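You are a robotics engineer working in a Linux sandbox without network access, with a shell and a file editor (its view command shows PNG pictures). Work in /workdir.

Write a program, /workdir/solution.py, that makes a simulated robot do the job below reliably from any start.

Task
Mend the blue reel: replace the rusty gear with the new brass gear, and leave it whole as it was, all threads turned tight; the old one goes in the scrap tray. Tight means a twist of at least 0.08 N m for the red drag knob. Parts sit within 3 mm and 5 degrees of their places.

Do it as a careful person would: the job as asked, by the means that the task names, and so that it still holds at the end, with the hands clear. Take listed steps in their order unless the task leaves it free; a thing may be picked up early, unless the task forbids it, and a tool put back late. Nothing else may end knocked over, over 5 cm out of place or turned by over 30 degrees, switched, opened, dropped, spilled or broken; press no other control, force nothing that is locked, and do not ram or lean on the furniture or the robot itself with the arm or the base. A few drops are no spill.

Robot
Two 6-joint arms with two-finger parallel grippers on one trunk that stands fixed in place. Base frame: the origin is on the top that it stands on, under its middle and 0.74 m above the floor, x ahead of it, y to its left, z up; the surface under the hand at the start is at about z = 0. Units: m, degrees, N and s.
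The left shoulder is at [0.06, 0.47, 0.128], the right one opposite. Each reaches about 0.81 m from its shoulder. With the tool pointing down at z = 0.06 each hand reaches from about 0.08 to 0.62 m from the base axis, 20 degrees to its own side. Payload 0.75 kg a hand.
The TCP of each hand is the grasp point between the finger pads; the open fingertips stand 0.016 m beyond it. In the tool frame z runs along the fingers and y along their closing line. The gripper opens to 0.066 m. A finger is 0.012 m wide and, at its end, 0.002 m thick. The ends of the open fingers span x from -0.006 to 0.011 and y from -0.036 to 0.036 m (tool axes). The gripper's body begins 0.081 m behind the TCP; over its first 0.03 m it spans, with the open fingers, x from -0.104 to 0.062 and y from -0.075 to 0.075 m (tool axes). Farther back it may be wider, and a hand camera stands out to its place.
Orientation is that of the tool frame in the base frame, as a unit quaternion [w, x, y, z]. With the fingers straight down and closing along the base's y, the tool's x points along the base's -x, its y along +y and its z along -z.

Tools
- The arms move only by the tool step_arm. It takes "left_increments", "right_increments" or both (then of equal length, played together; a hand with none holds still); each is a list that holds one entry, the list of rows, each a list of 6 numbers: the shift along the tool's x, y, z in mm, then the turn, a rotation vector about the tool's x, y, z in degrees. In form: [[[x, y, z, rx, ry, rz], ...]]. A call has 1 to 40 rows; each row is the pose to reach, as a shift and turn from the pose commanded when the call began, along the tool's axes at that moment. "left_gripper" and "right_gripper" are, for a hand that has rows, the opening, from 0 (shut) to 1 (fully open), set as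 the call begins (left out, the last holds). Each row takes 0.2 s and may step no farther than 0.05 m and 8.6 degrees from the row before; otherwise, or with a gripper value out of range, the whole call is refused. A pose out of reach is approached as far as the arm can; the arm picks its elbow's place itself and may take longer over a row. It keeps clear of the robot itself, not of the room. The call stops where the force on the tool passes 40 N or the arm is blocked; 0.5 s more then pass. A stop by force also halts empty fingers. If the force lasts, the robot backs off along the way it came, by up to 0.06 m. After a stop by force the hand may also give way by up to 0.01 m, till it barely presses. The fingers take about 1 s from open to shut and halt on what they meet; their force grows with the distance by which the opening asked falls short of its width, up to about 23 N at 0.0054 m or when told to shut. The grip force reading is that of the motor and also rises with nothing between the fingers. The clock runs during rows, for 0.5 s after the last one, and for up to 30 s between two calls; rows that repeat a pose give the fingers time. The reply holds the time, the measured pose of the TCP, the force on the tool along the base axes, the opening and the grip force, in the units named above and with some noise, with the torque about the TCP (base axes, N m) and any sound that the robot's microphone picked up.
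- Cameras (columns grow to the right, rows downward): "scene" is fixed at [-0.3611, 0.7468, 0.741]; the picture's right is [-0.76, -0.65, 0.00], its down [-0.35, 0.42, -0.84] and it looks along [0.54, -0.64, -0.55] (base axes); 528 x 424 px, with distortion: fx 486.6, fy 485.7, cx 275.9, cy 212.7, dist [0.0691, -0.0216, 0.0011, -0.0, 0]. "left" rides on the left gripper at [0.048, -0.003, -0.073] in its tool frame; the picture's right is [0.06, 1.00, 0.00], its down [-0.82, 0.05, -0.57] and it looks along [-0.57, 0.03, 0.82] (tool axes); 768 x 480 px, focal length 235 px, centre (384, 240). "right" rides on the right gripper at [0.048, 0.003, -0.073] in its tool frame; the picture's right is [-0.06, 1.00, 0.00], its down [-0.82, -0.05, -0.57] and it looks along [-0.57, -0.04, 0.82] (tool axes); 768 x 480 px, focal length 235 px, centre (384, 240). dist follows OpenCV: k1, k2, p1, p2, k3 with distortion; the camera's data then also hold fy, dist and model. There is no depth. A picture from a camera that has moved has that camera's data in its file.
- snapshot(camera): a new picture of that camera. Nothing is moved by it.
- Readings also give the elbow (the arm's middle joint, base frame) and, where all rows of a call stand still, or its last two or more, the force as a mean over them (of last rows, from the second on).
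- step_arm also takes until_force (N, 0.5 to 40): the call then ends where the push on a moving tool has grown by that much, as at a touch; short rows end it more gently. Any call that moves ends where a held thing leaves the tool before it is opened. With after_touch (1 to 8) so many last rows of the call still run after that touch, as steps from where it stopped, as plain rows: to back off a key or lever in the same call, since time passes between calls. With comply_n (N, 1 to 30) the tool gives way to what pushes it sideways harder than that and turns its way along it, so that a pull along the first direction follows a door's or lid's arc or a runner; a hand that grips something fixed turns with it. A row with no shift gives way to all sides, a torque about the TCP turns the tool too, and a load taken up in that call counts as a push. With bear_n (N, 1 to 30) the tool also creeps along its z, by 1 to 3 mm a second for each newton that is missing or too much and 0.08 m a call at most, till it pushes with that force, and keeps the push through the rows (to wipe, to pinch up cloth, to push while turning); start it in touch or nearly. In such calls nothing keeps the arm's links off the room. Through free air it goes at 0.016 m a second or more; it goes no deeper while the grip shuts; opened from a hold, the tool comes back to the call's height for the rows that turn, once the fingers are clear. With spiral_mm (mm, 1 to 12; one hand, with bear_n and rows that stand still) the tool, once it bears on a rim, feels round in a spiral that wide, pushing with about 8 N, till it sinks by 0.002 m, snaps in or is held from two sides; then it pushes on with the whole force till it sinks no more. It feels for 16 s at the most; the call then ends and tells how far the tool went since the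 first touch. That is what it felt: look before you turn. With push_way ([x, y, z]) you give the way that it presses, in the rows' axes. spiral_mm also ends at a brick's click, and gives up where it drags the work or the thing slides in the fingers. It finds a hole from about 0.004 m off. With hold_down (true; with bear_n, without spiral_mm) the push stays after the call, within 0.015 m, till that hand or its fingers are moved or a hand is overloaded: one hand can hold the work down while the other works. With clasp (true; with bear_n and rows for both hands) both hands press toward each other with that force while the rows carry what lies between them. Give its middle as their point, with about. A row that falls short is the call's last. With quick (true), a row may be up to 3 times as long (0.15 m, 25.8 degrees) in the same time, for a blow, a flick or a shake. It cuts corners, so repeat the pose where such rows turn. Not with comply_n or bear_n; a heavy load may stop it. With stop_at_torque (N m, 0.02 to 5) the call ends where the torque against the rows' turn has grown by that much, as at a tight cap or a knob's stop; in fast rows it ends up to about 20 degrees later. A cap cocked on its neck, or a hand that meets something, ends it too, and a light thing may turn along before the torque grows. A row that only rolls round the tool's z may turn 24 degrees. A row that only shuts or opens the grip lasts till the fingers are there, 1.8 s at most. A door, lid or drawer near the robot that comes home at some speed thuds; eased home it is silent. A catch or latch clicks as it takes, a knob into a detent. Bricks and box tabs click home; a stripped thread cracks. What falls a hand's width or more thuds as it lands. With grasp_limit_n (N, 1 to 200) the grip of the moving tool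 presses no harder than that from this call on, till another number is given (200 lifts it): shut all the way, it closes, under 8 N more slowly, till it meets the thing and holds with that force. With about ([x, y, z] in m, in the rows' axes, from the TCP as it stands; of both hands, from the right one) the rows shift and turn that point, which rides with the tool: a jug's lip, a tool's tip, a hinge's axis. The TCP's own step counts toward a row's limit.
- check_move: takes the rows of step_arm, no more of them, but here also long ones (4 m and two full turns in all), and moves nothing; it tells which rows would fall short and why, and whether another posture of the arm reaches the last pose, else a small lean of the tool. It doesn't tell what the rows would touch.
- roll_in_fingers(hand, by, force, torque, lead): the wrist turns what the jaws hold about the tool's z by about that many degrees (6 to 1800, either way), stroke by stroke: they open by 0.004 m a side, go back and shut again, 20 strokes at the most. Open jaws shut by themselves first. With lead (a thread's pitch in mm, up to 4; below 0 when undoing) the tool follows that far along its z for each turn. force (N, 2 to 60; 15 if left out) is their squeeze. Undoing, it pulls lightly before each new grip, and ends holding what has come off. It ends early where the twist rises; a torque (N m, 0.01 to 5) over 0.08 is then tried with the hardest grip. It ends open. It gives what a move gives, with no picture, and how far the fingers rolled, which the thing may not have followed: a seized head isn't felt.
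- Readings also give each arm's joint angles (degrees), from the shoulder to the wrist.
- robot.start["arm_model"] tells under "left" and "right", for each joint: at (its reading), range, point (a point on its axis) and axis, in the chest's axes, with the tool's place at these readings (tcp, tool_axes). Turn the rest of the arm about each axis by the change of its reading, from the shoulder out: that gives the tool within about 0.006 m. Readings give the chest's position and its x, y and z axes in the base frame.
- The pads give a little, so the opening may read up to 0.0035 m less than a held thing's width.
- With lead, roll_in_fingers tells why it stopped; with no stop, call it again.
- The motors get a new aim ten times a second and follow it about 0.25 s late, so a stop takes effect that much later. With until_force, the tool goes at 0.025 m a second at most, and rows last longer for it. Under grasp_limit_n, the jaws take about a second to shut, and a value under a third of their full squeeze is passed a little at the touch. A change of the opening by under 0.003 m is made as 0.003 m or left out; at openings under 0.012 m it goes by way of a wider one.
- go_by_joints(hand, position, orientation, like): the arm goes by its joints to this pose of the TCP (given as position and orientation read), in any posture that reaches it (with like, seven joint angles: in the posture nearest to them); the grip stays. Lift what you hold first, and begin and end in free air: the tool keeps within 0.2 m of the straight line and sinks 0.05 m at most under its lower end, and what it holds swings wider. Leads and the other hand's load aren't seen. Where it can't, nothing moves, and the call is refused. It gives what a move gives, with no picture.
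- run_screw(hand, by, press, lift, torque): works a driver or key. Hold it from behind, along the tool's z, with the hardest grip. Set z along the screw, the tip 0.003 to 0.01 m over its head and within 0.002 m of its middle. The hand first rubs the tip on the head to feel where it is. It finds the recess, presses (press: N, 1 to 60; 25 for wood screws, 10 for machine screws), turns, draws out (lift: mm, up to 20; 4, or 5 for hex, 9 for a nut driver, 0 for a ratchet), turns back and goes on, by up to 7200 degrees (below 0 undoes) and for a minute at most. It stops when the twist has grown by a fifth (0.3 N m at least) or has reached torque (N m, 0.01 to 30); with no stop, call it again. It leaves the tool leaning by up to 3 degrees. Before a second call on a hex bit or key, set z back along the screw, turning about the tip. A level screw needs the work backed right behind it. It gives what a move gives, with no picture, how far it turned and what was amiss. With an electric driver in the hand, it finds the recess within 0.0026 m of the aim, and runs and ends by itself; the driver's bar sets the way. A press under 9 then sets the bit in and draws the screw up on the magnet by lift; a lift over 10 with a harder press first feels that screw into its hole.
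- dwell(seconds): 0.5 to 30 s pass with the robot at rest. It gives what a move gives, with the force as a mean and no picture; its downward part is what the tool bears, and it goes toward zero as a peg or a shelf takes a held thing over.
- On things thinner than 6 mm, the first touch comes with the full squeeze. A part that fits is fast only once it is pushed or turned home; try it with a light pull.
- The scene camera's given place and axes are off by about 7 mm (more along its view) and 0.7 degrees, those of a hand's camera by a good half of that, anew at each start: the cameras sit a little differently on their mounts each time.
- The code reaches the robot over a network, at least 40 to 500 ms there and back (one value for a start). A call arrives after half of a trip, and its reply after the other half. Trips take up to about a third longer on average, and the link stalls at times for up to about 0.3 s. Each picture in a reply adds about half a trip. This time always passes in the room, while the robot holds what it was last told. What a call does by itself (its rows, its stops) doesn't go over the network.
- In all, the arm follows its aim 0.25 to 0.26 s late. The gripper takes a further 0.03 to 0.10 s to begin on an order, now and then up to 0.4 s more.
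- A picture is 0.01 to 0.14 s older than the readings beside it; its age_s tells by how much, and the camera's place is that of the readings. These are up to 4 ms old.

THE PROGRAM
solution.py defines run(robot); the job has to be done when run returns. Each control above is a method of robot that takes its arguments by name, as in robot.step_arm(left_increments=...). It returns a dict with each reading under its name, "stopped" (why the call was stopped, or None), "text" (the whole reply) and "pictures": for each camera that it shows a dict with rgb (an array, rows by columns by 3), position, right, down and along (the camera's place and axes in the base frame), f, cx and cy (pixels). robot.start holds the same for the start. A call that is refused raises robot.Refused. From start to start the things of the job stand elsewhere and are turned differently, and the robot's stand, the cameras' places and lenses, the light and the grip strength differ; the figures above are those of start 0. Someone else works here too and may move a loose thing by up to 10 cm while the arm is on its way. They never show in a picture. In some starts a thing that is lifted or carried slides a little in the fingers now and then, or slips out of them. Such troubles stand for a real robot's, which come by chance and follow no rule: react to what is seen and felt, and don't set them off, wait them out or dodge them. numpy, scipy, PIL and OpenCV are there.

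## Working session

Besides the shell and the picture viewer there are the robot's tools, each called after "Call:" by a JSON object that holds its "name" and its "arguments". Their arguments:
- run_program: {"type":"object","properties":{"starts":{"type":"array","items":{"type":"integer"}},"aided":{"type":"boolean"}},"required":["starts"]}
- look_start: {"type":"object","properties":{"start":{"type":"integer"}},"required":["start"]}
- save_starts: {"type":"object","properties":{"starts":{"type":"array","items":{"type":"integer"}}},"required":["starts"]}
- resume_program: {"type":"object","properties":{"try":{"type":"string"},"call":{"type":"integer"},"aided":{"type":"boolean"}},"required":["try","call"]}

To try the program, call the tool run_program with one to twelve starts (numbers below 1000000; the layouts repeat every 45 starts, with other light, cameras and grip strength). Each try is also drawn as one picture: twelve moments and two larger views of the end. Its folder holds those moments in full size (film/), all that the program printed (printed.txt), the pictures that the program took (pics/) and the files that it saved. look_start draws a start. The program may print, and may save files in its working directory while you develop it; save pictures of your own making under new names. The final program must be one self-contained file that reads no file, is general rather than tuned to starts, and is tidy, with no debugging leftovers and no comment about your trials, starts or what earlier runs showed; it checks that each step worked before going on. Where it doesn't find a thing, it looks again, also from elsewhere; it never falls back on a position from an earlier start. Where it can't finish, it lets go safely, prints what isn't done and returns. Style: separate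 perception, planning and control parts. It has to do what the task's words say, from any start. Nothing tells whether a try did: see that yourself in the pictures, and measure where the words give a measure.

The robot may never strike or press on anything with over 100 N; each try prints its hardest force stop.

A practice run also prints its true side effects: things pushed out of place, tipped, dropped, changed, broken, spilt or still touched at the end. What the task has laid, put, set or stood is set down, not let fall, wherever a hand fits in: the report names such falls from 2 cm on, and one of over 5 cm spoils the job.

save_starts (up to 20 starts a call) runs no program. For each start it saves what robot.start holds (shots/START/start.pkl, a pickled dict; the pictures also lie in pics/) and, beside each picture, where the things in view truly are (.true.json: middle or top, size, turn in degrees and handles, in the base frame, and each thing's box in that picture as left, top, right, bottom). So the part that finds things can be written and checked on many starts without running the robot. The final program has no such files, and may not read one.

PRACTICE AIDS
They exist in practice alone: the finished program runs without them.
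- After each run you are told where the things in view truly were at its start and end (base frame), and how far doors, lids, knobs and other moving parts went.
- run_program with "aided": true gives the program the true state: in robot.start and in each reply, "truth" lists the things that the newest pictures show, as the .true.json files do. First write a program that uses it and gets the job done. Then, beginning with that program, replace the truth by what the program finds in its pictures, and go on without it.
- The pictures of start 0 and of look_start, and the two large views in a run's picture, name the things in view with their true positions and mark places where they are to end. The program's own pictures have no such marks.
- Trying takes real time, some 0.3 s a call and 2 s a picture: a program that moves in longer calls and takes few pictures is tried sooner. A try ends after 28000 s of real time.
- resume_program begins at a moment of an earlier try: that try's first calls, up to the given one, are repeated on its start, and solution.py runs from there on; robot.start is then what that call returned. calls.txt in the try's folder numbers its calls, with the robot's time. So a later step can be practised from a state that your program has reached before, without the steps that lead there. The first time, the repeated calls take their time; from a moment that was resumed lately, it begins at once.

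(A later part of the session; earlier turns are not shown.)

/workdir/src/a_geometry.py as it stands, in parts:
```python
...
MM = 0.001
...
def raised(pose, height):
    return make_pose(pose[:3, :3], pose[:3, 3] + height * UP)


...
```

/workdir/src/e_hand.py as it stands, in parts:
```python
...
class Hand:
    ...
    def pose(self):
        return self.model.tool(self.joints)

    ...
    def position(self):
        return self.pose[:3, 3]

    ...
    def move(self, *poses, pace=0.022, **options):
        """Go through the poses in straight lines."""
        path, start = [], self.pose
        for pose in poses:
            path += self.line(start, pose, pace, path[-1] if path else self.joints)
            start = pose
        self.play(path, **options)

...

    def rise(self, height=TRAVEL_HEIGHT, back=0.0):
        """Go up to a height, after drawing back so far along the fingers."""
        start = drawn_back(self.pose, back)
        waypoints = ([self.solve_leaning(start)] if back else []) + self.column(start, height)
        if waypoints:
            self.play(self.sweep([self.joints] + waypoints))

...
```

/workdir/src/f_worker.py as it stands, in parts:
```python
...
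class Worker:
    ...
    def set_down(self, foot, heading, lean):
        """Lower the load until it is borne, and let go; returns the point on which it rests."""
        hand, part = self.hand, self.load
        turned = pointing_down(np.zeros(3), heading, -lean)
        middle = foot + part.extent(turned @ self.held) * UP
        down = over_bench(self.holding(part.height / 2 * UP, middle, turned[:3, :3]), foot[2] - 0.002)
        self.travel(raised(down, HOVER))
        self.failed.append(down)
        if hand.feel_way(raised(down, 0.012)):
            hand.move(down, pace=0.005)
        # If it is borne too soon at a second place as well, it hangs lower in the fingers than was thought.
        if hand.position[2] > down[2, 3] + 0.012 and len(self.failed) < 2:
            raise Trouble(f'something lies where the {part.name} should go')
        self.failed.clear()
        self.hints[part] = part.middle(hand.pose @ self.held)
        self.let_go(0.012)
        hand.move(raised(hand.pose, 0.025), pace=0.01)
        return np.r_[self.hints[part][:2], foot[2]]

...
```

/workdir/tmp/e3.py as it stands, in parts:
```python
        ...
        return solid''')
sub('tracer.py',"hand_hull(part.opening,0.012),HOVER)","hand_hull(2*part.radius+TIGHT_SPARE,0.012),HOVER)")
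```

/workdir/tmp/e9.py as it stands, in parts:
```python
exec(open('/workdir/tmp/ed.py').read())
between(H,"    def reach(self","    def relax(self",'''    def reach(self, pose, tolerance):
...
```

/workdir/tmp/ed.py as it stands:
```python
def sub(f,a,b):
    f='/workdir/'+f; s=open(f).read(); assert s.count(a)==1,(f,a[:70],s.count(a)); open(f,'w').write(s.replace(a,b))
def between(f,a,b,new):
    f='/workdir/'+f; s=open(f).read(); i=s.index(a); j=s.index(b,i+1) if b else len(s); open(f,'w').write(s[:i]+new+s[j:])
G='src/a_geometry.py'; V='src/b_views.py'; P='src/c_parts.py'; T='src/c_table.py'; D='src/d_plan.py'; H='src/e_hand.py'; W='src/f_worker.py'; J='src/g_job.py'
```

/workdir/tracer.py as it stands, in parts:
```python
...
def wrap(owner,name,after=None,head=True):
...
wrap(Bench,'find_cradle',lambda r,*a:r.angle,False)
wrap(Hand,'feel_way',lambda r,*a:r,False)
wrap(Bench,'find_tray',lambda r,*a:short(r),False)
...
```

View /workdir/tmp/a.png

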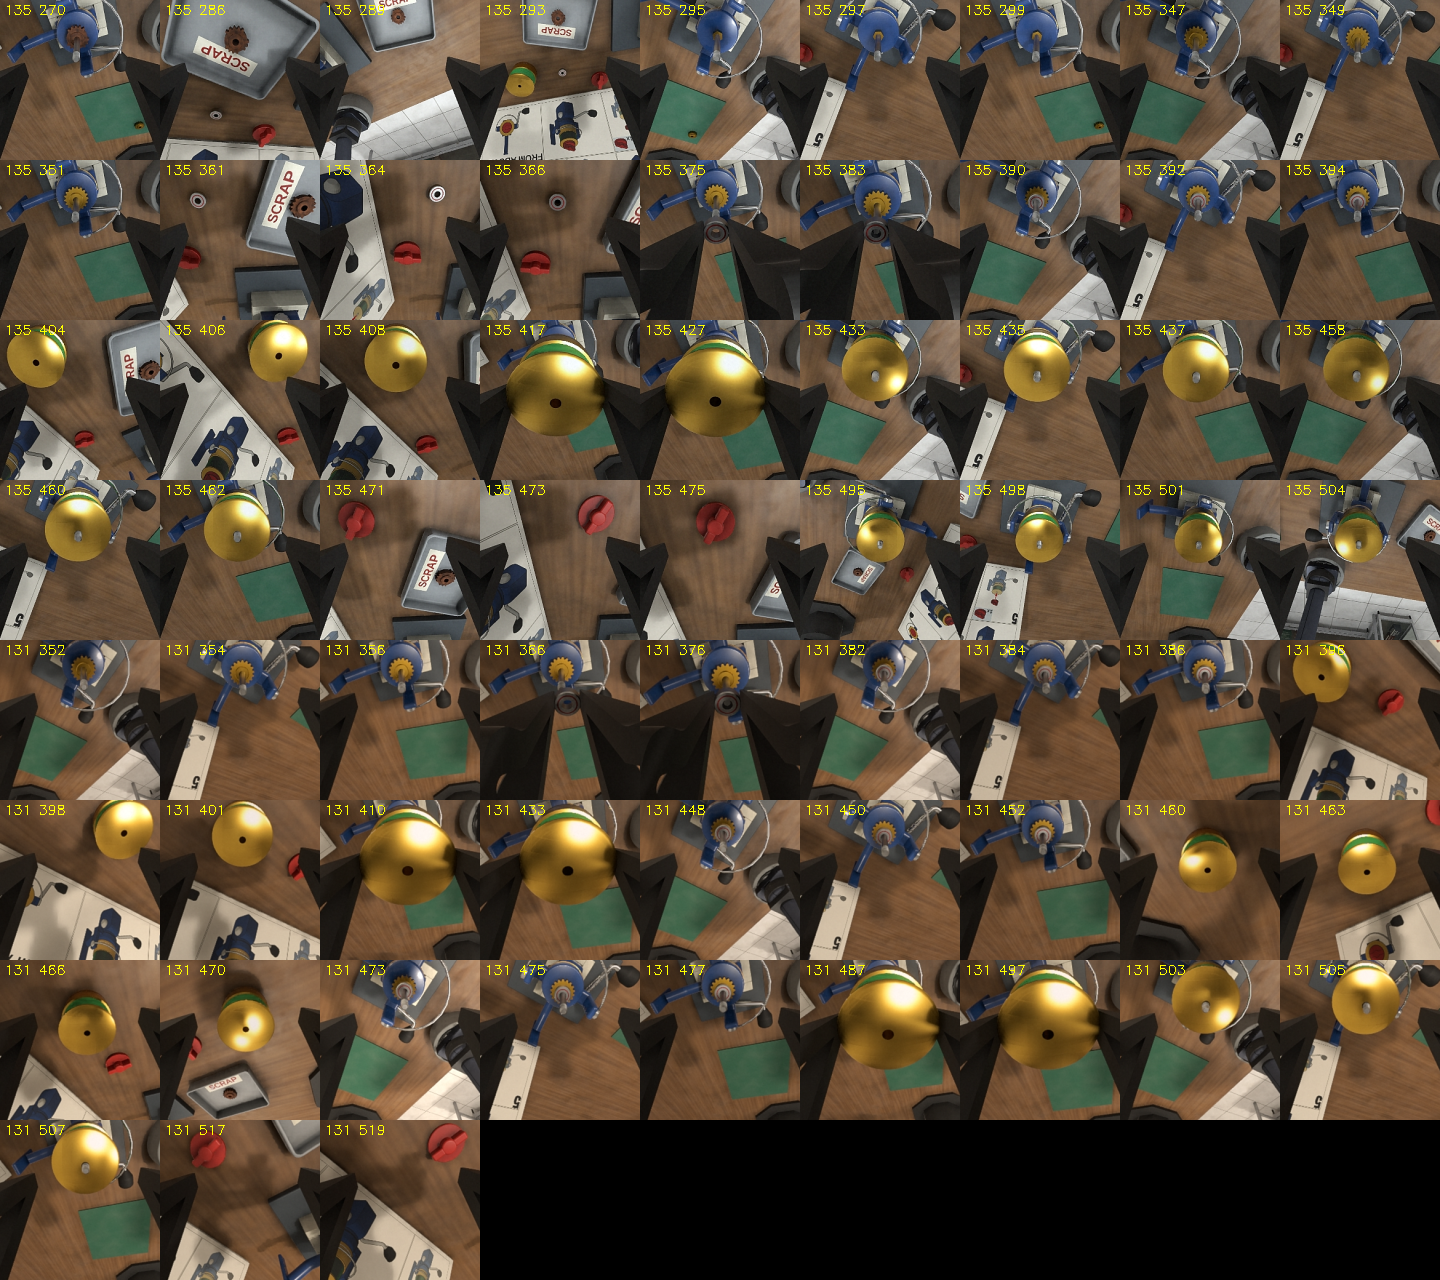

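Call:
{"name": "run_program", "arguments": {"starts": [136,137,138,139,140,141,142,143,144,145,146,147], "aided": false}}

```text
start 136: the program ran to its end; ended at 1179 s after 569 calls; force stops 0; side effects: none; picture: runs/047_start136/film.png
truly, at the start (base frame, m): brass gear middle [0.336, 0.062, 0.006], turned -104.0 degrees; gold spool middle [0.155, -0.05, 0.133], turned -90.0 degrees; red drag knob middle [0.155, -0.05, 0.169], turned -90.0 degrees; surf scrap top [0.113, -0.286, 0.004], turned -115.0 degrees; leaflet middle [0.431, -0.247, 0.133], turned -79.0 degrees; scrap tray middle [0.113, -0.286, 0.011], turned -115.0 degrees; blue reel middle [0.169, -0.029, 0.091], turned -90.0 degrees; reel cradle middle [0.155, -0.05, 0.02], turned -90.0 degrees
truly, at the end (base frame, m): brass gear middle [0.155, -0.05, 0.116], turned -128.0 degrees; spool bearing middle [0.155, -0.05, 0.125], turned -94.0 degrees; gold spool middle [0.155, -0.05, 0.133], turned -92.0 degrees; red drag knob middle [0.155, -0.05, 0.169], turned 19.0 degrees; rusty gear middle [0.114, -0.287, 0.01], turned -155.0 degrees; surf scrap top [0.113, -0.286, 0.004], turned -115.0 degrees; leaflet middle [0.431, -0.247, 0.133], turned -79.0 degrees; scrap tray middle [0.113, -0.286, 0.011], turned -115.0 degrees; service mat middle [0.099, 0.191, 0.002], turned -98.0 degrees; blue reel middle [0.169, -0.03, 0.091], turned -91.0 degrees; reel cradle middle [0.155, -0.05, 0.02], turned -90.0 degrees
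Trouble: the right arm stopped in row 11 (right hand): the held thing left the tool; the commanded pose is now the measured one.
Trouble: the right arm stopped in row 3 (right hand): the held thing left the tool; the commanded pose is now the measured one.
The reel is mended.

start 137: the program ran to its end; ended at 867 s after 441 calls; force stops 0; side effects: none; picture: runs/047_start137/film.png
truly, at the start (base frame, m): brass gear middle [0.167, 0.251, 0.01], turned -164.0 degrees; gold spool middle [0.155, -0.05, 0.133], turned -90.0 degrees; red drag knob middle [0.155, -0.05, 0.169], turned -90.0 degrees; surf scrap top [0.146, -0.258, 0.004], turned -72.0 degrees; leaflet middle [0.464, -0.196, 0.133], turned -101.0 degrees; blue reel middle [0.169, -0.029, 0.091], turned -90.0 degrees; reel cradle middle [0.155, -0.05, 0.02], turned -90.0 degrees; scrap tray middle [0.146, -0.258, 0.011], turned -72.0 degrees; service mat middle [0.101, 0.206, 0.002], turned -81.0 degrees
truly, at the end (base frame, m): brass gear middle [0.155, -0.05, 0.116], turned 119.0 degrees; gold spool middle [0.155, -0.05, 0.133], turned -93.0 degrees; red drag knob middle [0.155, -0.05, 0.169], turned 22.0 degrees; rusty gear middle [0.146, -0.257, 0.01], turned -129.0 degrees; surf scrap top [0.146, -0.258, 0.004], turned -72.0 degrees; scrap tray middle [0.146, -0.258, 0.011], turned -72.0 degrees; service mat middle [0.101, 0.206, 0.002], turned -81.0 degrees; leaflet middle [0.464, -0.196, 0.133], turned -101.0 degrees; blue reel middle [0.169, -0.03, 0.091], turned -91.0 degrees; reel cradle middle [0.155, -0.05, 0.02], turned -90.0 degrees
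The reel is mended.

start 138: the program ran to its end; ended at 993 s after 473 calls; force stops 0; side effects: none; picture: runs/047_start138/film.png
truly, at the start (base frame, m): brass gear middle [0.229, 0.393, 0.006], turned -67.0 degrees; gold spool middle [0.155, 0.0, 0.133], turned -90.0 degrees; red drag knob middle [0.155, 0.0, 0.169], turned -90.0 degrees; leaflet middle [0.428, -0.164, 0.133], turned -75.0 degrees; blue reel middle [0.168, 0.021, 0.091], turned -90.0 degrees; reel cradle middle [0.155, 0.0, 0.02], turned -90.0 degrees; scrap tray middle [0.139, -0.203, 0.011], turned -96.0 degrees; service mat middle [0.121, 0.233, 0.002], turned -92.0 degrees
truly, at the end (base frame, m): brass gear middle [0.155, 0.0, 0.116], turned -136.0 degrees; spool bearing middle [0.155, 0.0, 0.125], turned -87.0 degrees; gold spool middle [0.155, 0.0, 0.133], turned -88.0 degrees; red drag knob middle [0.155, 0.0, 0.169], turned 19.0 degrees; rusty gear middle [0.14, -0.205, 0.01], turned -144.0 degrees; surf scrap top [0.139, -0.203, 0.004], turned -96.0 degrees; service mat middle [0.121, 0.233, 0.002], turned -92.0 degrees; scrap tray middle [0.139, -0.203, 0.011], turned -96.0 degrees; leaflet middle [0.428, -0.164, 0.133], turned -75.0 degrees; blue reel middle [0.169, 0.02, 0.091], turned -91.0 degrees
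Trouble: the left arm stopped in row 1 (left hand): the held thing left the tool; the commanded pose is now the measured one.
Trouble: the spool does not meet the shaft.
The reel is mended.

start 139: the program ran to its end; ended at 1292 s after 604 calls; force stops 0; side effects: none; picture: runs/047_start139/film.png
truly, at the start (base frame, m): brass gear middle [0.097, 0.149, 0.01], turned -41.0 degrees; gold spool middle [0.155, -0.05, 0.133], turned -90.0 degrees; red drag knob middle [0.155, -0.05, 0.169], turned -90.0 degrees; surf scrap top [0.13, -0.288, 0.004], turned -71.0 degrees; leaflet middle [0.464, -0.188, 0.133], turned -88.0 degrees; scrap tray middle [0.13, -0.288, 0.011], turned -71.0 degrees; blue reel middle [0.169, -0.029, 0.091], turned -90.0 degrees
truly, at the end (base frame, m): brass gear middle [0.155, -0.05, 0.116], turned -45.0 degrees; spool bearing middle [0.155, -0.05, 0.125], turned -72.0 degrees; gold spool middle [0.155, -0.05, 0.133], turned -90.0 degrees; red drag knob middle [0.155, -0.05, 0.169], turned -148.0 degrees; rusty gear middle [0.132, -0.288, 0.01], turned -99.0 degrees; surf scrap top [0.13, -0.288, 0.004], turned -71.0 degrees; scrap tray middle [0.13, -0.288, 0.011], turned -71.0 degrees; service mat middle [0.092, 0.223, 0.002], turned -56.0 degrees; leaflet middle [0.464, -0.188, 0.133], turned -88.0 degrees; blue reel middle [0.169, -0.03, 0.091], turned -91.0 degrees; reel cradle middle [0.155, -0.05, 0.02], turned -90.0 degrees
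Trouble: the right arm stopped in row 7 (right hand): the held thing left the tool; the commanded pose is now the measured one.
Trouble: the fingers do not hold the drag knob.
The reel is mended.

start 140: the program ran to its end; ended at 968 s after 459 calls; force stops 0; side effects: none; picture: runs/047_start140/film.png
truly, at the start (base frame, m): brass gear middle [0.159, 0.289, 0.009], turned 79.0 degrees; gold spool middle [0.155, -0.05, 0.133], turned -90.0 degrees; red drag knob middle [0.155, -0.05, 0.169], turned -90.0 degrees; surf scrap top [0.086, -0.231, 0.004], turned -113.0 degrees; leaflet middle [0.452, -0.238, 0.133], turned -104.0 degrees; blue reel middle [0.169, -0.029, 0.091], turned -90.0 degrees; reel cradle middle [0.155, -0.05, 0.02], turned -90.0 degrees; service mat middle [0.122, 0.187, 0.002], turned -94.0 degrees; scrap tray middle [0.086, -0.231, 0.011], turned -113.0 degrees
truly, at the end (base frame, m): brass gear middle [0.155, -0.05, 0.116], turned -138.0 degrees; gold spool middle [0.155, -0.05, 0.133], turned -91.0 degrees; red drag knob middle [0.155, -0.05, 0.169], turned 19.0 degrees; rusty gear middle [0.086, -0.231, 0.01], turned -35.0 degrees; surf scrap top [0.086, -0.231, 0.004], turned -113.0 degrees; leaflet middle [0.452, -0.238, 0.133], turned -104.0 degrees; scrap tray middle [0.086, -0.231, 0.011], turned -113.0 degrees; service mat middle [0.122, 0.188, 0.002], turned -94.0 degrees; blue reel middle [0.169, -0.03, 0.091], turned -91.0 degrees; reel cradle middle [0.155, -0.05, 0.02], turned -90.0 degrees
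The reel is mended.

start 141: the program ran to its end; ended at 796 s after 440 calls; force stops 0; side effects: none; picture: runs/047_start141/film.png
truly, at the start (base frame, m): brass gear middle [0.104, 0.147, 0.01], turned -48.0 degrees; gold spool middle [0.155, -0.05, 0.133], turned -90.0 degrees; red drag knob middle [0.155, -0.05, 0.169], turned -90.0 degrees; surf scrap top [0.095, -0.22, 0.004], turned -88.0 degrees; leaflet middle [0.451, -0.176, 0.133], turned -99.0 degrees; blue reel middle [0.169, -0.029, 0.091], turned -90.0 degrees; scrap tray middle [0.095, -0.22, 0.011], turned -88.0 degrees; reel cradle middle [0.155, -0.05, 0.02], turned -90.0 degrees; service mat middle [0.125, 0.227, 0.002], turned -108.0 degrees
truly, at the end (base frame, m): brass gear middle [0.155, -0.05, 0.116], turned -46.0 degrees; spool bearing middle [0.155, -0.05, 0.125], turned -90.0 degrees; gold spool middle [0.155, -0.05, 0.133], turned -92.0 degrees; red drag knob middle [0.155, -0.05, 0.169], turned -7.0 degrees; rusty gear middle [0.095, -0.221, 0.01], turned -155.0 degrees; surf scrap top [0.095, -0.22, 0.004], turned -88.0 degrees; service mat middle [0.125, 0.227, 0.002], turned -108.0 degrees; scrap tray middle [0.095, -0.22, 0.011], turned -88.0 degrees; leaflet middle [0.451, -0.176, 0.133], turned -99.0 degrees; blue reel middle [0.169, -0.03, 0.091], turned -91.0 degrees; reel cradle middle [0.155, -0.05, 0.02], turned -90.0 degrees
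The reel is mended.

start 142: the program ran to its end; ended at 878 s after 475 calls; force stops 0; side effects: none; picture: runs/047_start142/film.png
truly, at the start (base frame, m): brass gear middle [0.189, 0.265, 0.01], turned -115.0 degrees; gold spool middle [0.155, -0.05, 0.133], turned -90.0 degrees; red drag knob middle [0.155, -0.05, 0.169], turned -90.0 degrees; surf scrap top [0.135, -0.241, 0.004], turned -125.0 degrees; leaflet middle [0.416, -0.211, 0.133], turned -76.0 degrees; blue reel middle [0.169, -0.029, 0.091], turned -90.0 degrees; scrap tray middle [0.135, -0.241, 0.011], turned -125.0 degrees; reel cradle middle [0.155, -0.05, 0.02], turned -90.0 degrees
truly, at the end (base frame, m): brass gear middle [0.155, -0.05, 0.116], turned 160.0 degrees; spool bearing middle [0.155, -0.05, 0.125], turned -137.0 degrees; gold spool middle [0.155, -0.05, 0.133], turned -92.0 degrees; red drag knob middle [0.155, -0.05, 0.169], turned -40.0 degrees; rusty gear middle [0.134, -0.24, 0.01], turned -24.0 degrees; surf scrap top [0.135, -0.241, 0.004], turned -125.0 degrees; leaflet middle [0.416, -0.211, 0.133], turned -76.0 degrees; scrap tray middle [0.135, -0.241, 0.011], turned -125.0 degrees; service mat middle [0.1, 0.212, 0.002], turned -110.0 degrees; blue reel middle [0.169, -0.03, 0.091], turned -91.0 degrees; reel cradle middle [0.155, -0.05, 0.02], turned -90.0 degrees
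Trouble: the fingers do not hold the bearing.
The reel is mended.

start 143: the program ran to its end; ended at 1019 s after 499 calls; force stops 0; side effects: none; picture: runs/047_start143/film.png
truly, at the start (base frame, m): brass gear middle [0.156, 0.133, 0.01], turned -112.0 degrees; gold spool middle [0.155, -0.05, 0.133], turned -90.0 degrees; red drag knob middle [0.155, -0.05, 0.169], turned -90.0 degrees; surf scrap top [0.131, -0.288, 0.004], turned -123.0 degrees; leaflet middle [0.424, -0.201, 0.133], turned -100.0 degrees; blue reel middle [0.169, -0.029, 0.091], turned -90.0 degrees; scrap tray middle [0.131, -0.288, 0.011], turned -123.0 degrees; reel cradle middle [0.155, -0.05, 0.02], turned -90.0 degrees
truly, at the end (base frame, m): brass gear middle [0.155, -0.05, 0.116], turned 82.0 degrees; spool bearing middle [0.155, -0.05, 0.125], turned 37.0 degrees; gold spool middle [0.155, -0.05, 0.133], turned -17.0 degrees; red drag knob middle [0.155, -0.05, 0.169], turned -31.0 degrees; rusty gear middle [0.134, -0.288, 0.01], turned -98.0 degrees; surf scrap top [0.131, -0.288, 0.004], turned -123.0 degrees; scrap tray middle [0.131, -0.288, 0.011], turned -123.0 degrees; leaflet middle [0.424, -0.201, 0.133], turned -100.0 degrees; service mat middle [0.098, 0.188, 0.002], turned -88.0 degrees; blue reel middle [0.169, -0.03, 0.091], turned -91.0 degrees; reel cradle middle [0.155, -0.05, 0.02], turned -90.0 degrees
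Trouble: the drag knob is not where it was.
The reel is mended.

start 144: the program ran to its end; ended at 1160 s after 544 calls; force stops 0; side effects: none; picture: runs/047_start144/film.png
truly, at the start (base frame, m): brass gear middle [0.081, 0.301, 0.01], turned -82.0 degrees; gold spool middle [0.155, -0.05, 0.133], turned -90.0 degrees; red drag knob middle [0.155, -0.05, 0.169], turned -90.0 degrees; surf scrap top [0.132, -0.284, 0.004], turned -82.0 degrees; leaflet middle [0.447, -0.225, 0.133], turned -89.0 degrees; blue reel middle [0.169, -0.029, 0.091], turned -90.0 degrees; scrap tray middle [0.132, -0.284, 0.011], turned -82.0 degrees; reel cradle middle [0.155, -0.05, 0.02], turned -90.0 degrees; service mat middle [0.12, 0.207, 0.002], turned -88.0 degrees
truly, at the end (base frame, m): brass gear middle [0.155, -0.05, 0.116], turned 128.0 degrees; spool bearing middle [0.155, -0.05, 0.125], turned -78.0 degrees; gold spool middle [0.154, -0.05, 0.133], turned 10.0 degrees; red drag knob middle [0.155, -0.05, 0.169], turned -40.0 degrees; rusty gear middle [0.132, -0.284, 0.01], turned -118.0 degrees; surf scrap top [0.132, -0.284, 0.004], turned -82.0 degrees; scrap tray middle [0.132, -0.284, 0.011], turned -82.0 degrees; leaflet middle [0.447, -0.225, 0.133], turned -89.0 degrees; service mat middle [0.12, 0.207, 0.002], turned -88.0 degrees; blue reel middle [0.169, -0.03, 0.091], turned -91.0 degrees; reel cradle middle [0.155, -0.05, 0.02], turned -90.0 degrees
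Trouble: the fingers do not hold the bearing.
The reel is mended.

start 145: the program ran to its end; ended at 772 s after 439 calls; force stops 0; side effects: none; picture: runs/047_start145/film.png
truly, at the start (base frame, m): brass gear middle [0.138, 0.251, 0.01], turned 127.0 degrees; gold spool middle [0.155, -0.1, 0.133], turned -90.0 degrees; red drag knob middle [0.155, -0.1, 0.169], turned -90.0 degrees; surf scrap top [0.094, -0.284, 0.004], turned -57.0 degrees; leaflet middle [0.452, -0.299, 0.133], turned -106.0 degrees; scrap tray middle [0.094, -0.284, 0.011], turned -57.0 degrees; blue reel middle [0.169, -0.079, 0.091], turned -90.0 degrees; reel cradle middle [0.155, -0.1, 0.02], turned -90.0 degrees
truly, at the end (base frame, m): brass gear middle [0.155, -0.1, 0.116], turned 44.0 degrees; spool bearing middle [0.155, -0.1, 0.125], turned -95.0 degrees; gold spool middle [0.155, -0.1, 0.133], turned -94.0 degrees; red drag knob middle [0.155, -0.1, 0.169], turned -37.0 degrees; rusty gear middle [0.091, -0.283, 0.01], turned -89.0 degrees; surf scrap top [0.094, -0.284, 0.004], turned -57.0 degrees; leaflet middle [0.452, -0.299, 0.133], turned -106.0 degrees; scrap tray middle [0.094, -0.284, 0.011], turned -57.0 degrees; service mat middle [0.133, 0.179, 0.002], turned -102.0 degrees; blue reel middle [0.169, -0.079, 0.091], turned -91.0 degrees; reel cradle middle [0.155, -0.1, 0.02], turned -90.0 degrees
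The reel is mended.

start 146: the program ran to its end; ended at 1115 s after 546 calls; force stops 0; side effects: none; picture: runs/047_start146/film.png
truly, at the start (base frame, m): brass gear middle [0.313, 0.044, 0.006], turned -142.0 degrees; gold spool middle [0.155, -0.05, 0.133], turned -90.0 degrees; red drag knob middle [0.155, -0.05, 0.169], turned -90.0 degrees; surf scrap top [0.12, -0.241, 0.004], turned -63.0 degrees; leaflet middle [0.408, -0.215, 0.133], turned -102.0 degrees; blue reel middle [0.169, -0.029, 0.091], turned -90.0 degrees; scrap tray middle [0.12, -0.241, 0.011], turned -63.0 degrees; reel cradle middle [0.155, -0.05, 0.02], turned -90.0 degrees
truly, at the end (base frame, m): brass gear middle [0.155, -0.05, 0.116], turned -161.0 degrees; spool bearing middle [0.155, -0.05, 0.125], turned -86.0 degrees; gold spool middle [0.155, -0.05, 0.133], turned -91.0 degrees; red drag knob middle [0.155, -0.05, 0.169], turned 21.0 degrees; rusty gear middle [0.12, -0.241, 0.01], turned -104.0 degrees; surf scrap top [0.12, -0.241, 0.004], turned -63.0 degrees; leaflet middle [0.408, -0.215, 0.133], turned -102.0 degrees; scrap tray middle [0.12, -0.241, 0.011], turned -63.0 degrees; service mat middle [0.104, 0.205, 0.002], turned -78.0 degrees; blue reel middle [0.169, -0.03, 0.091], turned -91.0 degrees; reel cradle middle [0.155, -0.05, 0.02], turned -90.0 degrees
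Trouble: the right arm stopped in row 3 (right hand): the held thing left the tool; the commanded pose is now the measured one.
Trouble: the brass gear sticks on the shaft.
The reel is mended.

start 147: the program ran to its end; ended at 993 s after 554 calls; force stops 0; side effects: none; picture: runs/047_start147/film.png
truly, at the start (base frame, m): brass gear middle [0.196, 0.314, 0.008], turned -126.0 degrees; gold spool middle [0.155, -0.05, 0.133], turned -90.0 degrees; red drag knob middle [0.155, -0.05, 0.169], turned -90.0 degrees; leaflet middle [0.457, -0.191, 0.133], turned -88.0 degrees; blue reel middle [0.169, -0.029, 0.091], turned -90.0 degrees; scrap tray middle [0.145, -0.269, 0.011], turned -113.0 degrees; reel cradle middle [0.155, -0.05, 0.02], turned -90.0 degrees; service mat middle [0.151, 0.215, 0.002], turned -97.0 degrees
truly, at the end (base frame, m): brass gear middle [0.155, -0.05, 0.116], turned -80.0 degrees; spool bearing middle [0.155, -0.05, 0.125], turned -93.0 degrees; gold spool middle [0.155, -0.05, 0.133], turned -93.0 degrees; red drag knob middle [0.155, -0.05, 0.169], turned 18.0 degrees; rusty gear middle [0.143, -0.268, 0.01], turned -32.0 degrees; surf scrap top [0.145, -0.269, 0.004], turned -113.0 degrees; scrap tray middle [0.145, -0.269, 0.011], turned -113.0 degrees; service mat middle [0.147, 0.217, 0.002], turned -96.0 degrees; leaflet middle [0.457, -0.191, 0.133], turned -88.0 degrees; blue reel middle [0.169, -0.029, 0.091], turned -91.0 degrees; reel cradle middle [0.155, -0.05, 0.02], turned -90.0 degrees
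Trouble: the right arm stopped in row 8 (right hand): the held thing left the tool; the commanded pose is now the measured one.
Trouble: the right arm stopped in row 9 (right hand): the held thing left the tool; the commanded pose is now the measured one.
The reel is mended.
```

```bash
cd /workdir && python3 - <<'EOF'
import cv2,glob,numpy as np,json
for r,run in ((131,'046'),(142,'047'),(144,'047')):
    calls=[l.split() for l in open(f'runs/{run}_start{r}/calls.txt')]
    dw=[int(c[0]) for c in calls if c[-1]=='dwell']; print(r,dw)
    k=dw[0]
    print([ (c[0],c[1],c[-1]) for c in calls if c[0].isdigit() and k-14<=int(c[0])<=k+4])
    fs=sorted(glob.glob(f'runs/{run}_start{r}/pics/*.json'),key=lambda f:int(f.split('/')[-1].split('_')[0]))
    print([(f.split('/')[-1][:-5],np.round(json.load(open(f))['position'],3).tolist()) for f in fs[3:]][40:75])
EOF
```

```text
131 [275, 386]
[('261', '624.2', 'check_move'), ('262', '624.8', 'check_move'), ('263', '630.8', 'step_arm'), ('264', '631.3', 'snapshot'), ('265', '633.6', 'step_arm'), ('266', '634.1', 'snapshot'), ('267', '636.2', 'step_arm'), ('268', '636.7', 'snapshot'), ('269', '638.6', 'step_arm'), ('270', '640.6', 'step_arm'), ('271', '642.4', 'step_arm'), ('272', '644.3', 'step_arm'), ('273', '645.9', 'step_arm'), ('274', '647.5', 'step_arm'), ('275', '649.5', 'dwell'), ('276', '650.9', 'step_arm'), ('277', '652.6', 'step_arm'), ('278', '655.9', 'step_arm'), ('279', '662.0', 'step_arm')]
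[('203_right', [0.073, -0.214, 0.298]), ('206_right', [0.174, -0.089, 0.284]), ('208_right', [0.108, -0.07, 0.284]), ('210_right', [0.136, -0.094, 0.284]), ('226_right', [0.072, -0.233, 0.164]), ('230_right', [0.16, -0.246, 0.298]), ('233_right', [0.07, -0.218, 0.298]), ('235_right', [0.174, -0.089, 0.283]), ('237_right', [0.109, -0.071, 0.284]), ('239_right', [0.137, -0.094, 0.284]), ('243_left', [0.114, 0.01, 0.263]), ('245_left', [0.177, 0.032, 0.26]), ('247_left', [0.141, 0.034, 0.258]), ('258_left', [0.194, 0.291, 0.144]), ('260_left', [0.124, 0.251, 0.144]), ('262_left', [0.159, 0.272, 0.128]), ('271_left', [0.14, 0.031, 0.259]), ('284_left', [0.144, 0.026, 0.231]), ('292_right', [0.172, -0.09, 0.284]), ('294_right', [0.108, -0.071, 0.285]), ('296_right', [0.135, -0.094, 0.285]), ('306_right', [0.199, -0.4, 0.172]), ('308_right', [0.222, -0.483, 0.172]), ('310_right', [0.212, -0.442, 0.157]), ('323_right', [0.174, -0.089, 0.286]), ('325_right', [0.108, -0.07, 0.285]), ('327_right', [0.137, -0.093, 0.284]), ('335_right', [0.267, -0.509, 0.14]), ('339_right', [0.317, -0.386, 0.141]), ('343_right', [0.187, -0.404, 0.139]), ('347_right', [0.238, -0.319, 0.107]), ('352_right', [0.173, -0.088, 0.284]), ('354_right', [0.108, -0.07, 0.284]), ('356_right', [0.136, -0.093, 0.284]), ('366_right', [0.135, -0.091, 0.283])]
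142 [265]
[('251', '487.2', 'check_move'), ('252', '487.3', 'check_move'), ('253', '491.8', 'step_arm'), ('254', '491.9', 'snapshot'), ('255', '493.5', 'step_arm'), ('256', '493.6', 'snapshot'), ('257', '495.0', 'step_arm'), ('258', '495.1', 'snapshot'), ('259', '496.4', 'step_arm'), ('260', '498.0', 'step_arm'), ('261', '499.4', 'step_arm'), ('262', '500.6', 'step_arm'), ('263', '501.7', 'step_arm'), ('264', '502.9', 'step_arm'), ('265', '504.5', 'dwell'), ('266', '505.5', 'step_arm'), ('267', '507.7', 'step_arm'), ('268', '510.3', 'step_arm'), ('269', '513.1', 'step_arm')]
[('197_right', [0.082, -0.23, 0.294]), ('200_right', [0.173, -0.089, 0.28]), ('202_right', [0.108, -0.072, 0.281]), ('204_right', [0.136, -0.094, 0.28]), ('220_right', [0.164, -0.268, 0.162]), ('222_right', [0.17, -0.262, 0.292]), ('226_right', [0.084, -0.228, 0.294]), ('228_right', [0.173, -0.09, 0.279]), ('230_right', [0.107, -0.073, 0.281]), ('232_right', [0.136, -0.095, 0.281]), ('236_left', [0.11, 0.008, 0.264]), ('238_left', [0.174, 0.029, 0.261]), ('240_left', [0.138, 0.031, 0.258]), ('248_left', [0.122, 0.219, 0.144]), ('250_left', [0.078, 0.257, 0.144]), ('252_left', [0.12, 0.259, 0.128]), ('262_left', [0.141, 0.026, 0.26]), ('273_left', [0.14, 0.023, 0.235]), ('280_right', [0.172, -0.088, 0.281]), ('282_right', [0.107, -0.071, 0.282]), ('284_right', [0.136, -0.094, 0.28]), ('292_right', [0.028, -0.243, 0.17]), ('294_right', [0.102, -0.198, 0.169]), ('296_right', [0.063, -0.219, 0.156]), ('308_right', [0.174, -0.09, 0.28]), ('310_right', [0.109, -0.072, 0.281]), ('312_right', [0.138, -0.094, 0.281]), ('320_right', [-0.022, -0.218, 0.139]), ('324_right', [0.11, -0.216, 0.136]), ('329_right', [0.004, -0.115, 0.14]), ('333_right', [0.047, -0.292, 0.106]), ('337_right', [0.175, -0.09, 0.28]), ('339_right',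 [0.11, -0.073, 0.282]), ('341_right', [0.139, -0.096, 0.281]), ('352_right', [0.137, -0.09, 0.282])]
144 [294]
[('280', '599.7', 'check_move'), ('281', '600.0', 'check_move'), ('282', '604.7', 'step_arm'), ('283', '605.0', 'snapshot'), ('284', '607.1', 'step_arm'), ('285', '607.4', 'snapshot'), ('286', '609.4', 'step_arm'), ('287', '609.7', 'snapshot'), ('288', '611.4', 'step_arm'), ('289', '613.3', 'step_arm'), ('290', '614.9', 'step_arm'), ('291', '616.3', 'step_arm'), ('292', '617.8', 'step_arm'), ('293', '619.2', 'step_arm'), ('294', '621.1', 'dwell'), ('295', '622.3', 'step_arm'), ('296', '623.9', 'step_arm'), ('297', '626.8', 'step_arm'), ('298', '629.8', 'step_arm')]
[('198_right', [0.086, -0.273, 0.292]), ('201_right', [0.182, -0.09, 0.28]), ('203_right', [0.116, -0.076, 0.278]), ('205_right', [0.145, -0.097, 0.279]), ('221_right', [0.104, -0.319, 0.156]), ('223_right', [0.176, -0.309, 0.295]), ('227_right', [0.088, -0.275, 0.293]), ('229_right', [0.182, -0.09, 0.28]), ('231_right', [0.115, -0.076, 0.279]), ('233_right', [0.144, -0.097, 0.28]), ('237_left', [0.111, 0.012, 0.264]), ('239_left', [0.178, 0.029, 0.26]), ('241_left', [0.141, 0.034, 0.257]), ('250_left', [0.122, 0.317, 0.181]), ('252_left', [0.039, 0.305, 0.182]), ('254_left', [0.08, 0.31, 0.167]), ('275_left', [0.111, 0.014, 0.264]), ('277_left', [0.178, 0.03, 0.26]), ('279_left', [0.142, 0.035, 0.257]), ('286_left', [0.212, 0.348, 0.144]), ('288_left', [0.152, 0.29, 0.144]), ('290_left', [0.182, 0.319, 0.129]), ('300_left', [0.142, 0.032, 0.258]), ('305_left', [0.144, 0.026, 0.232]), ('313_right', [0.181, -0.089, 0.279]), ('315_right', [0.115, -0.076, 0.277]), ('317_right', [0.145, -0.096, 0.279]), ('324_right', [0.037, -0.244, 0.166]), ('326_right', [0.111, -0.202, 0.166]), ('328_right', [0.074, -0.224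, 0.151]), ('341_right', [0.182, -0.09, 0.279]), ('343_right', [0.116, -0.076, 0.278]), ('345_right', [0.146, -0.097, 0.279]), ('353_right', [0.008, -0.119, 0.131]), ('356_right', [-0.014, -0.225, 0.131])]
```

```bash
cd /workdir && cat > solution.py <<'EOF'
def run(robot):
    s = robot.start
    print([(k, s[k]) for k in s if k.startswith('right_')])
    r = robot.snapshot(camera='right')
    print([t for t in r['truth'] if 'bearing' in t['name']])
EOF
```

```text
(no output)
```

Call:
{"name": "resume_program", "arguments": {"try": "047_start142", "call": 263, "aided": true}}

```text
start 142: the program ran to its end; ended at 502 s after 1 calls; force stops 0; side effects: none; picture: runs/048_start142/film.png
truly, at the start (base frame, m): brass gear middle [0.189, 0.265, 0.01], turned -115.0 degrees; gold spool middle [0.155, -0.05, 0.133], turned -90.0 degrees; red drag knob middle [0.155, -0.05, 0.169], turned -90.0 degrees; surf scrap top [0.135, -0.241, 0.004], turned -125.0 degrees; leaflet middle [0.416, -0.211, 0.133], turned -76.0 degrees; blue reel middle [0.169, -0.029, 0.091], turned -90.0 degrees; scrap tray middle [0.135, -0.241, 0.011], turned -125.0 degrees; reel cradle middle [0.155, -0.05, 0.02], turned -90.0 degrees
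truly, at the end (base frame, m): brass gear middle [0.155, -0.05, 0.116], turned 161.0 degrees; spool bearing middle [0.048, -0.18, 0.004], turned -48.0 degrees; gold spool middle [0.278, -0.406, 0.026], turned -152.0 degrees; scrap tray middle [0.135, -0.241, 0.011], turned -125.0 degrees; reel cradle middle [0.155, -0.05, 0.02], turned -90.0 degrees; blue reel middle [0.168, -0.029, 0.091], turned -90.0 degrees; service mat middle [0.1, 0.212, 0.002], turned -110.0 degrees; leaflet middle [0.416, -0.211, 0.133], turned -76.0 degrees
[('right_position', [0.041, -0.1764, 0.023]), ('right_orientation', [-0.002, 0.864, -0.503, -0.011]), ('right_force', [1.1, 1.1, 5.9]), ('right_ft_torque', [-0.4, -0.05, 0.09]), ('right_finger_gap', 0.0349), ('right_finger_force', 0.0), ('right_joint angles', [93.1, 2.0, 0.0, 130.6, 1.2, 46.5, -27.3]), ('right_elbow', [0.056, -0.3999, 0.426])]
[{'name': 'spool bearing', 'centre': [0.048, -0.18, 0.004], 'size': [0.017, 0.017, 0.008], 'yaw': -48.0, 'tilt': 0, 'foot_top_z': [0.0, 0.008]}]
```

Call:
{"name": "resume_program", "arguments": {"try": "047_start142", "call": 264, "aided": true}}

```text
start 142: the program ran to its end; ended at 503 s after 1 calls; force stops 0; side effects: none; picture: runs/049_start142/film.png
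truly, at the start (base frame, m): brass gear middle [0.189, 0.265, 0.01], turned -115.0 degrees; gold spool middle [0.155, -0.05, 0.133], turned -90.0 degrees; red drag knob middle [0.155, -0.05, 0.169], turned -90.0 degrees; surf scrap top [0.135, -0.241, 0.004], turned -125.0 degrees; leaflet middle [0.416, -0.211, 0.133], turned -76.0 degrees; blue reel middle [0.169, -0.029, 0.091], turned -90.0 degrees; scrap tray middle [0.135, -0.241, 0.011], turned -125.0 degrees; reel cradle middle [0.155, -0.05, 0.02], turned -90.0 degrees
truly, at the end (base frame, m): brass gear middle [0.155, -0.05, 0.116], turned 161.0 degrees; spool bearing middle [0.043, -0.185, 0.004], turned -49.0 degrees; gold spool middle [0.278, -0.406, 0.026], turned -152.0 degrees; scrap tray middle [0.135, -0.241, 0.011], turned -125.0 degrees; reel cradle middle [0.155, -0.05, 0.02], turned -90.0 degrees; blue reel middle [0.168, -0.029, 0.091], turned -90.0 degrees; service mat middle [0.1, 0.212, 0.002], turned -110.0 degrees; leaflet middle [0.416, -0.211, 0.133], turned -76.0 degrees
[('right_position', [0.041, -0.1754, 0.0241]), ('right_orientation', [-0.003, 0.864, -0.503, -0.011]), ('right_force', [0.9, -6.7, -2.9]), ('right_mean force', [1.18, -6.15, -1.92]), ('right_ft_torque', [0.39, 0.1, -0.05]), ('right_finger_gap', 0.0), ('right_finger_force', 26.0), ('right_joint angles', [93.1, 2.0, 0.0, 130.4, 1.2, 46.6, -27.3]), ('right_elbow', [0.0559, -0.4, 0.4258])]
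[{'name': 'spool bearing', 'centre': [0.043, -0.185, 0.004], 'size': [0.017, 0.017, 0.008], 'yaw': -49.0, 'tilt': 0, 'foot_top_z': [0.0, 0.008]}]
```

```bash
cd /workdir && cp old/solution_046.py solution.py && ls runs/048_start142/pics runs/049_start142/pics | tail -12; python3 - <<'EOF'
import cv2,glob,numpy as np
ims=[]
for f in ['runs/047_start142/pics/296_right.png']+[sorted(glob.glob(f'runs/{r}_start142/pics/*_right.png'))[-1] for r in ('048','049')]:
    print(f); ims.append(cv2.resize(cv2.convertScaleAbs(cv2.imread(f)[130:290,304:464],alpha=1.8),(480,480),interpolation=cv2.INTER_CUBIC))
cv2.imwrite('tmp/a.png',np.hstack(ims))
EOF
```

```text
runs/048_start142/pics:
303_right.json
303_right.png

runs/049_start142/pics:
305_right.json
305_right.png
runs/047_start142/pics/296_right.png
runs/048_start142/pics/303_right.png
runs/049_start142/pics/305_right.png
```

View /workdir/tmp/a.png

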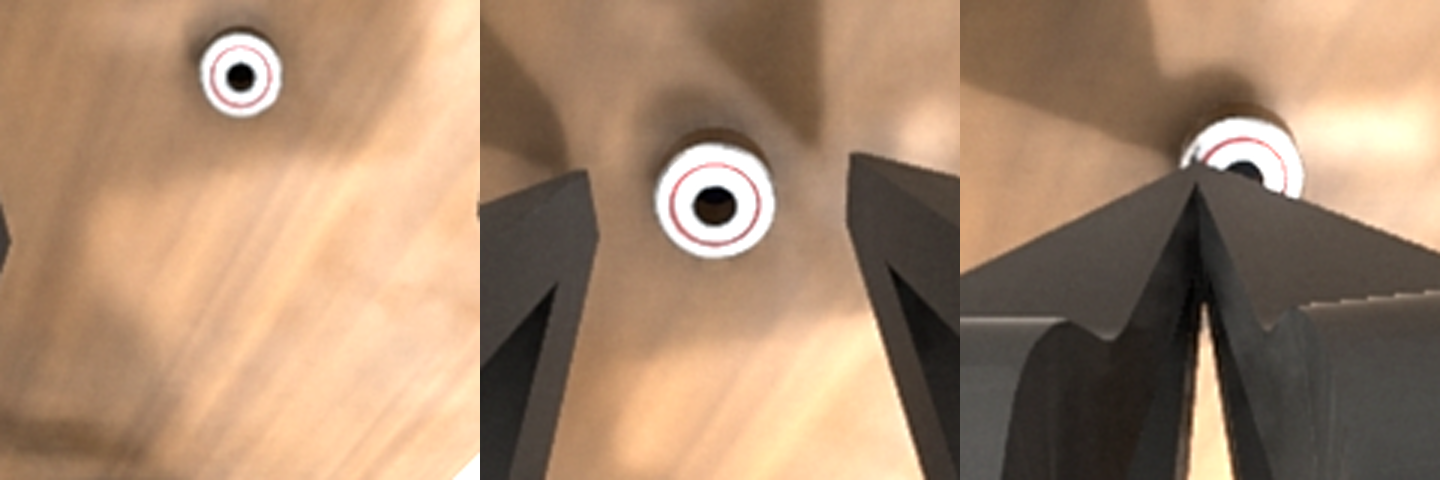

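```bash
cd /workdir && cat > tmp/e10.py <<'EOF'
exec(open('/workdir/tmp/ed.py').read())
sub(H,"    def rise(self",'''    def touch_down(self, pose):
        """Come down to a pose, and a little beyond it if need be, until the hand is borne."""
        for depth in (0, 0.003, 0.006):
            self.move(raised(pose, -depth), pace=0.005)
            if self.position[2] > pose[2, 3] - depth + 2 * MM:
                return

    def rise(self''')
sub(W,'''            hand.move(down, pace=0.005)
''','''            hand.touch_down(down)
        excess = hand.position[2] - down[2, 3]
''')
sub(W,"if hand.position[2] > down[2, 3] + 0.012 and len","if excess > 0.012 and len")
sub(W,"return np.r_[self.hints[part][:2], foot[2]]","return np.r_[self.hints[part][:2], foot[2] + min(excess, 0)]")
sub('tracer.py',"wrap(Hand,'feel_way'","wrap(Hand,'touch_down',lambda r,s,p:f'excess {(s.position[2]-p[2,3])*1e3:.1f} force {s.reply[s.side+\"_force\"]}',False)\nwrap(Hand,'feel_way'")
EOF
python3 tmp/e10.py && python3 tmp/names.py && tmp/trace && ls sabotage.py resume.json 2>&1
```

```text
undefined set()
unused {None, '__init__', '_', 'run'}
attrs? set()
long [] 2063
ls: cannot access 'sabotage.py': No such file or directory
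ls: cannot access 'resume.json': No such file or directory
```

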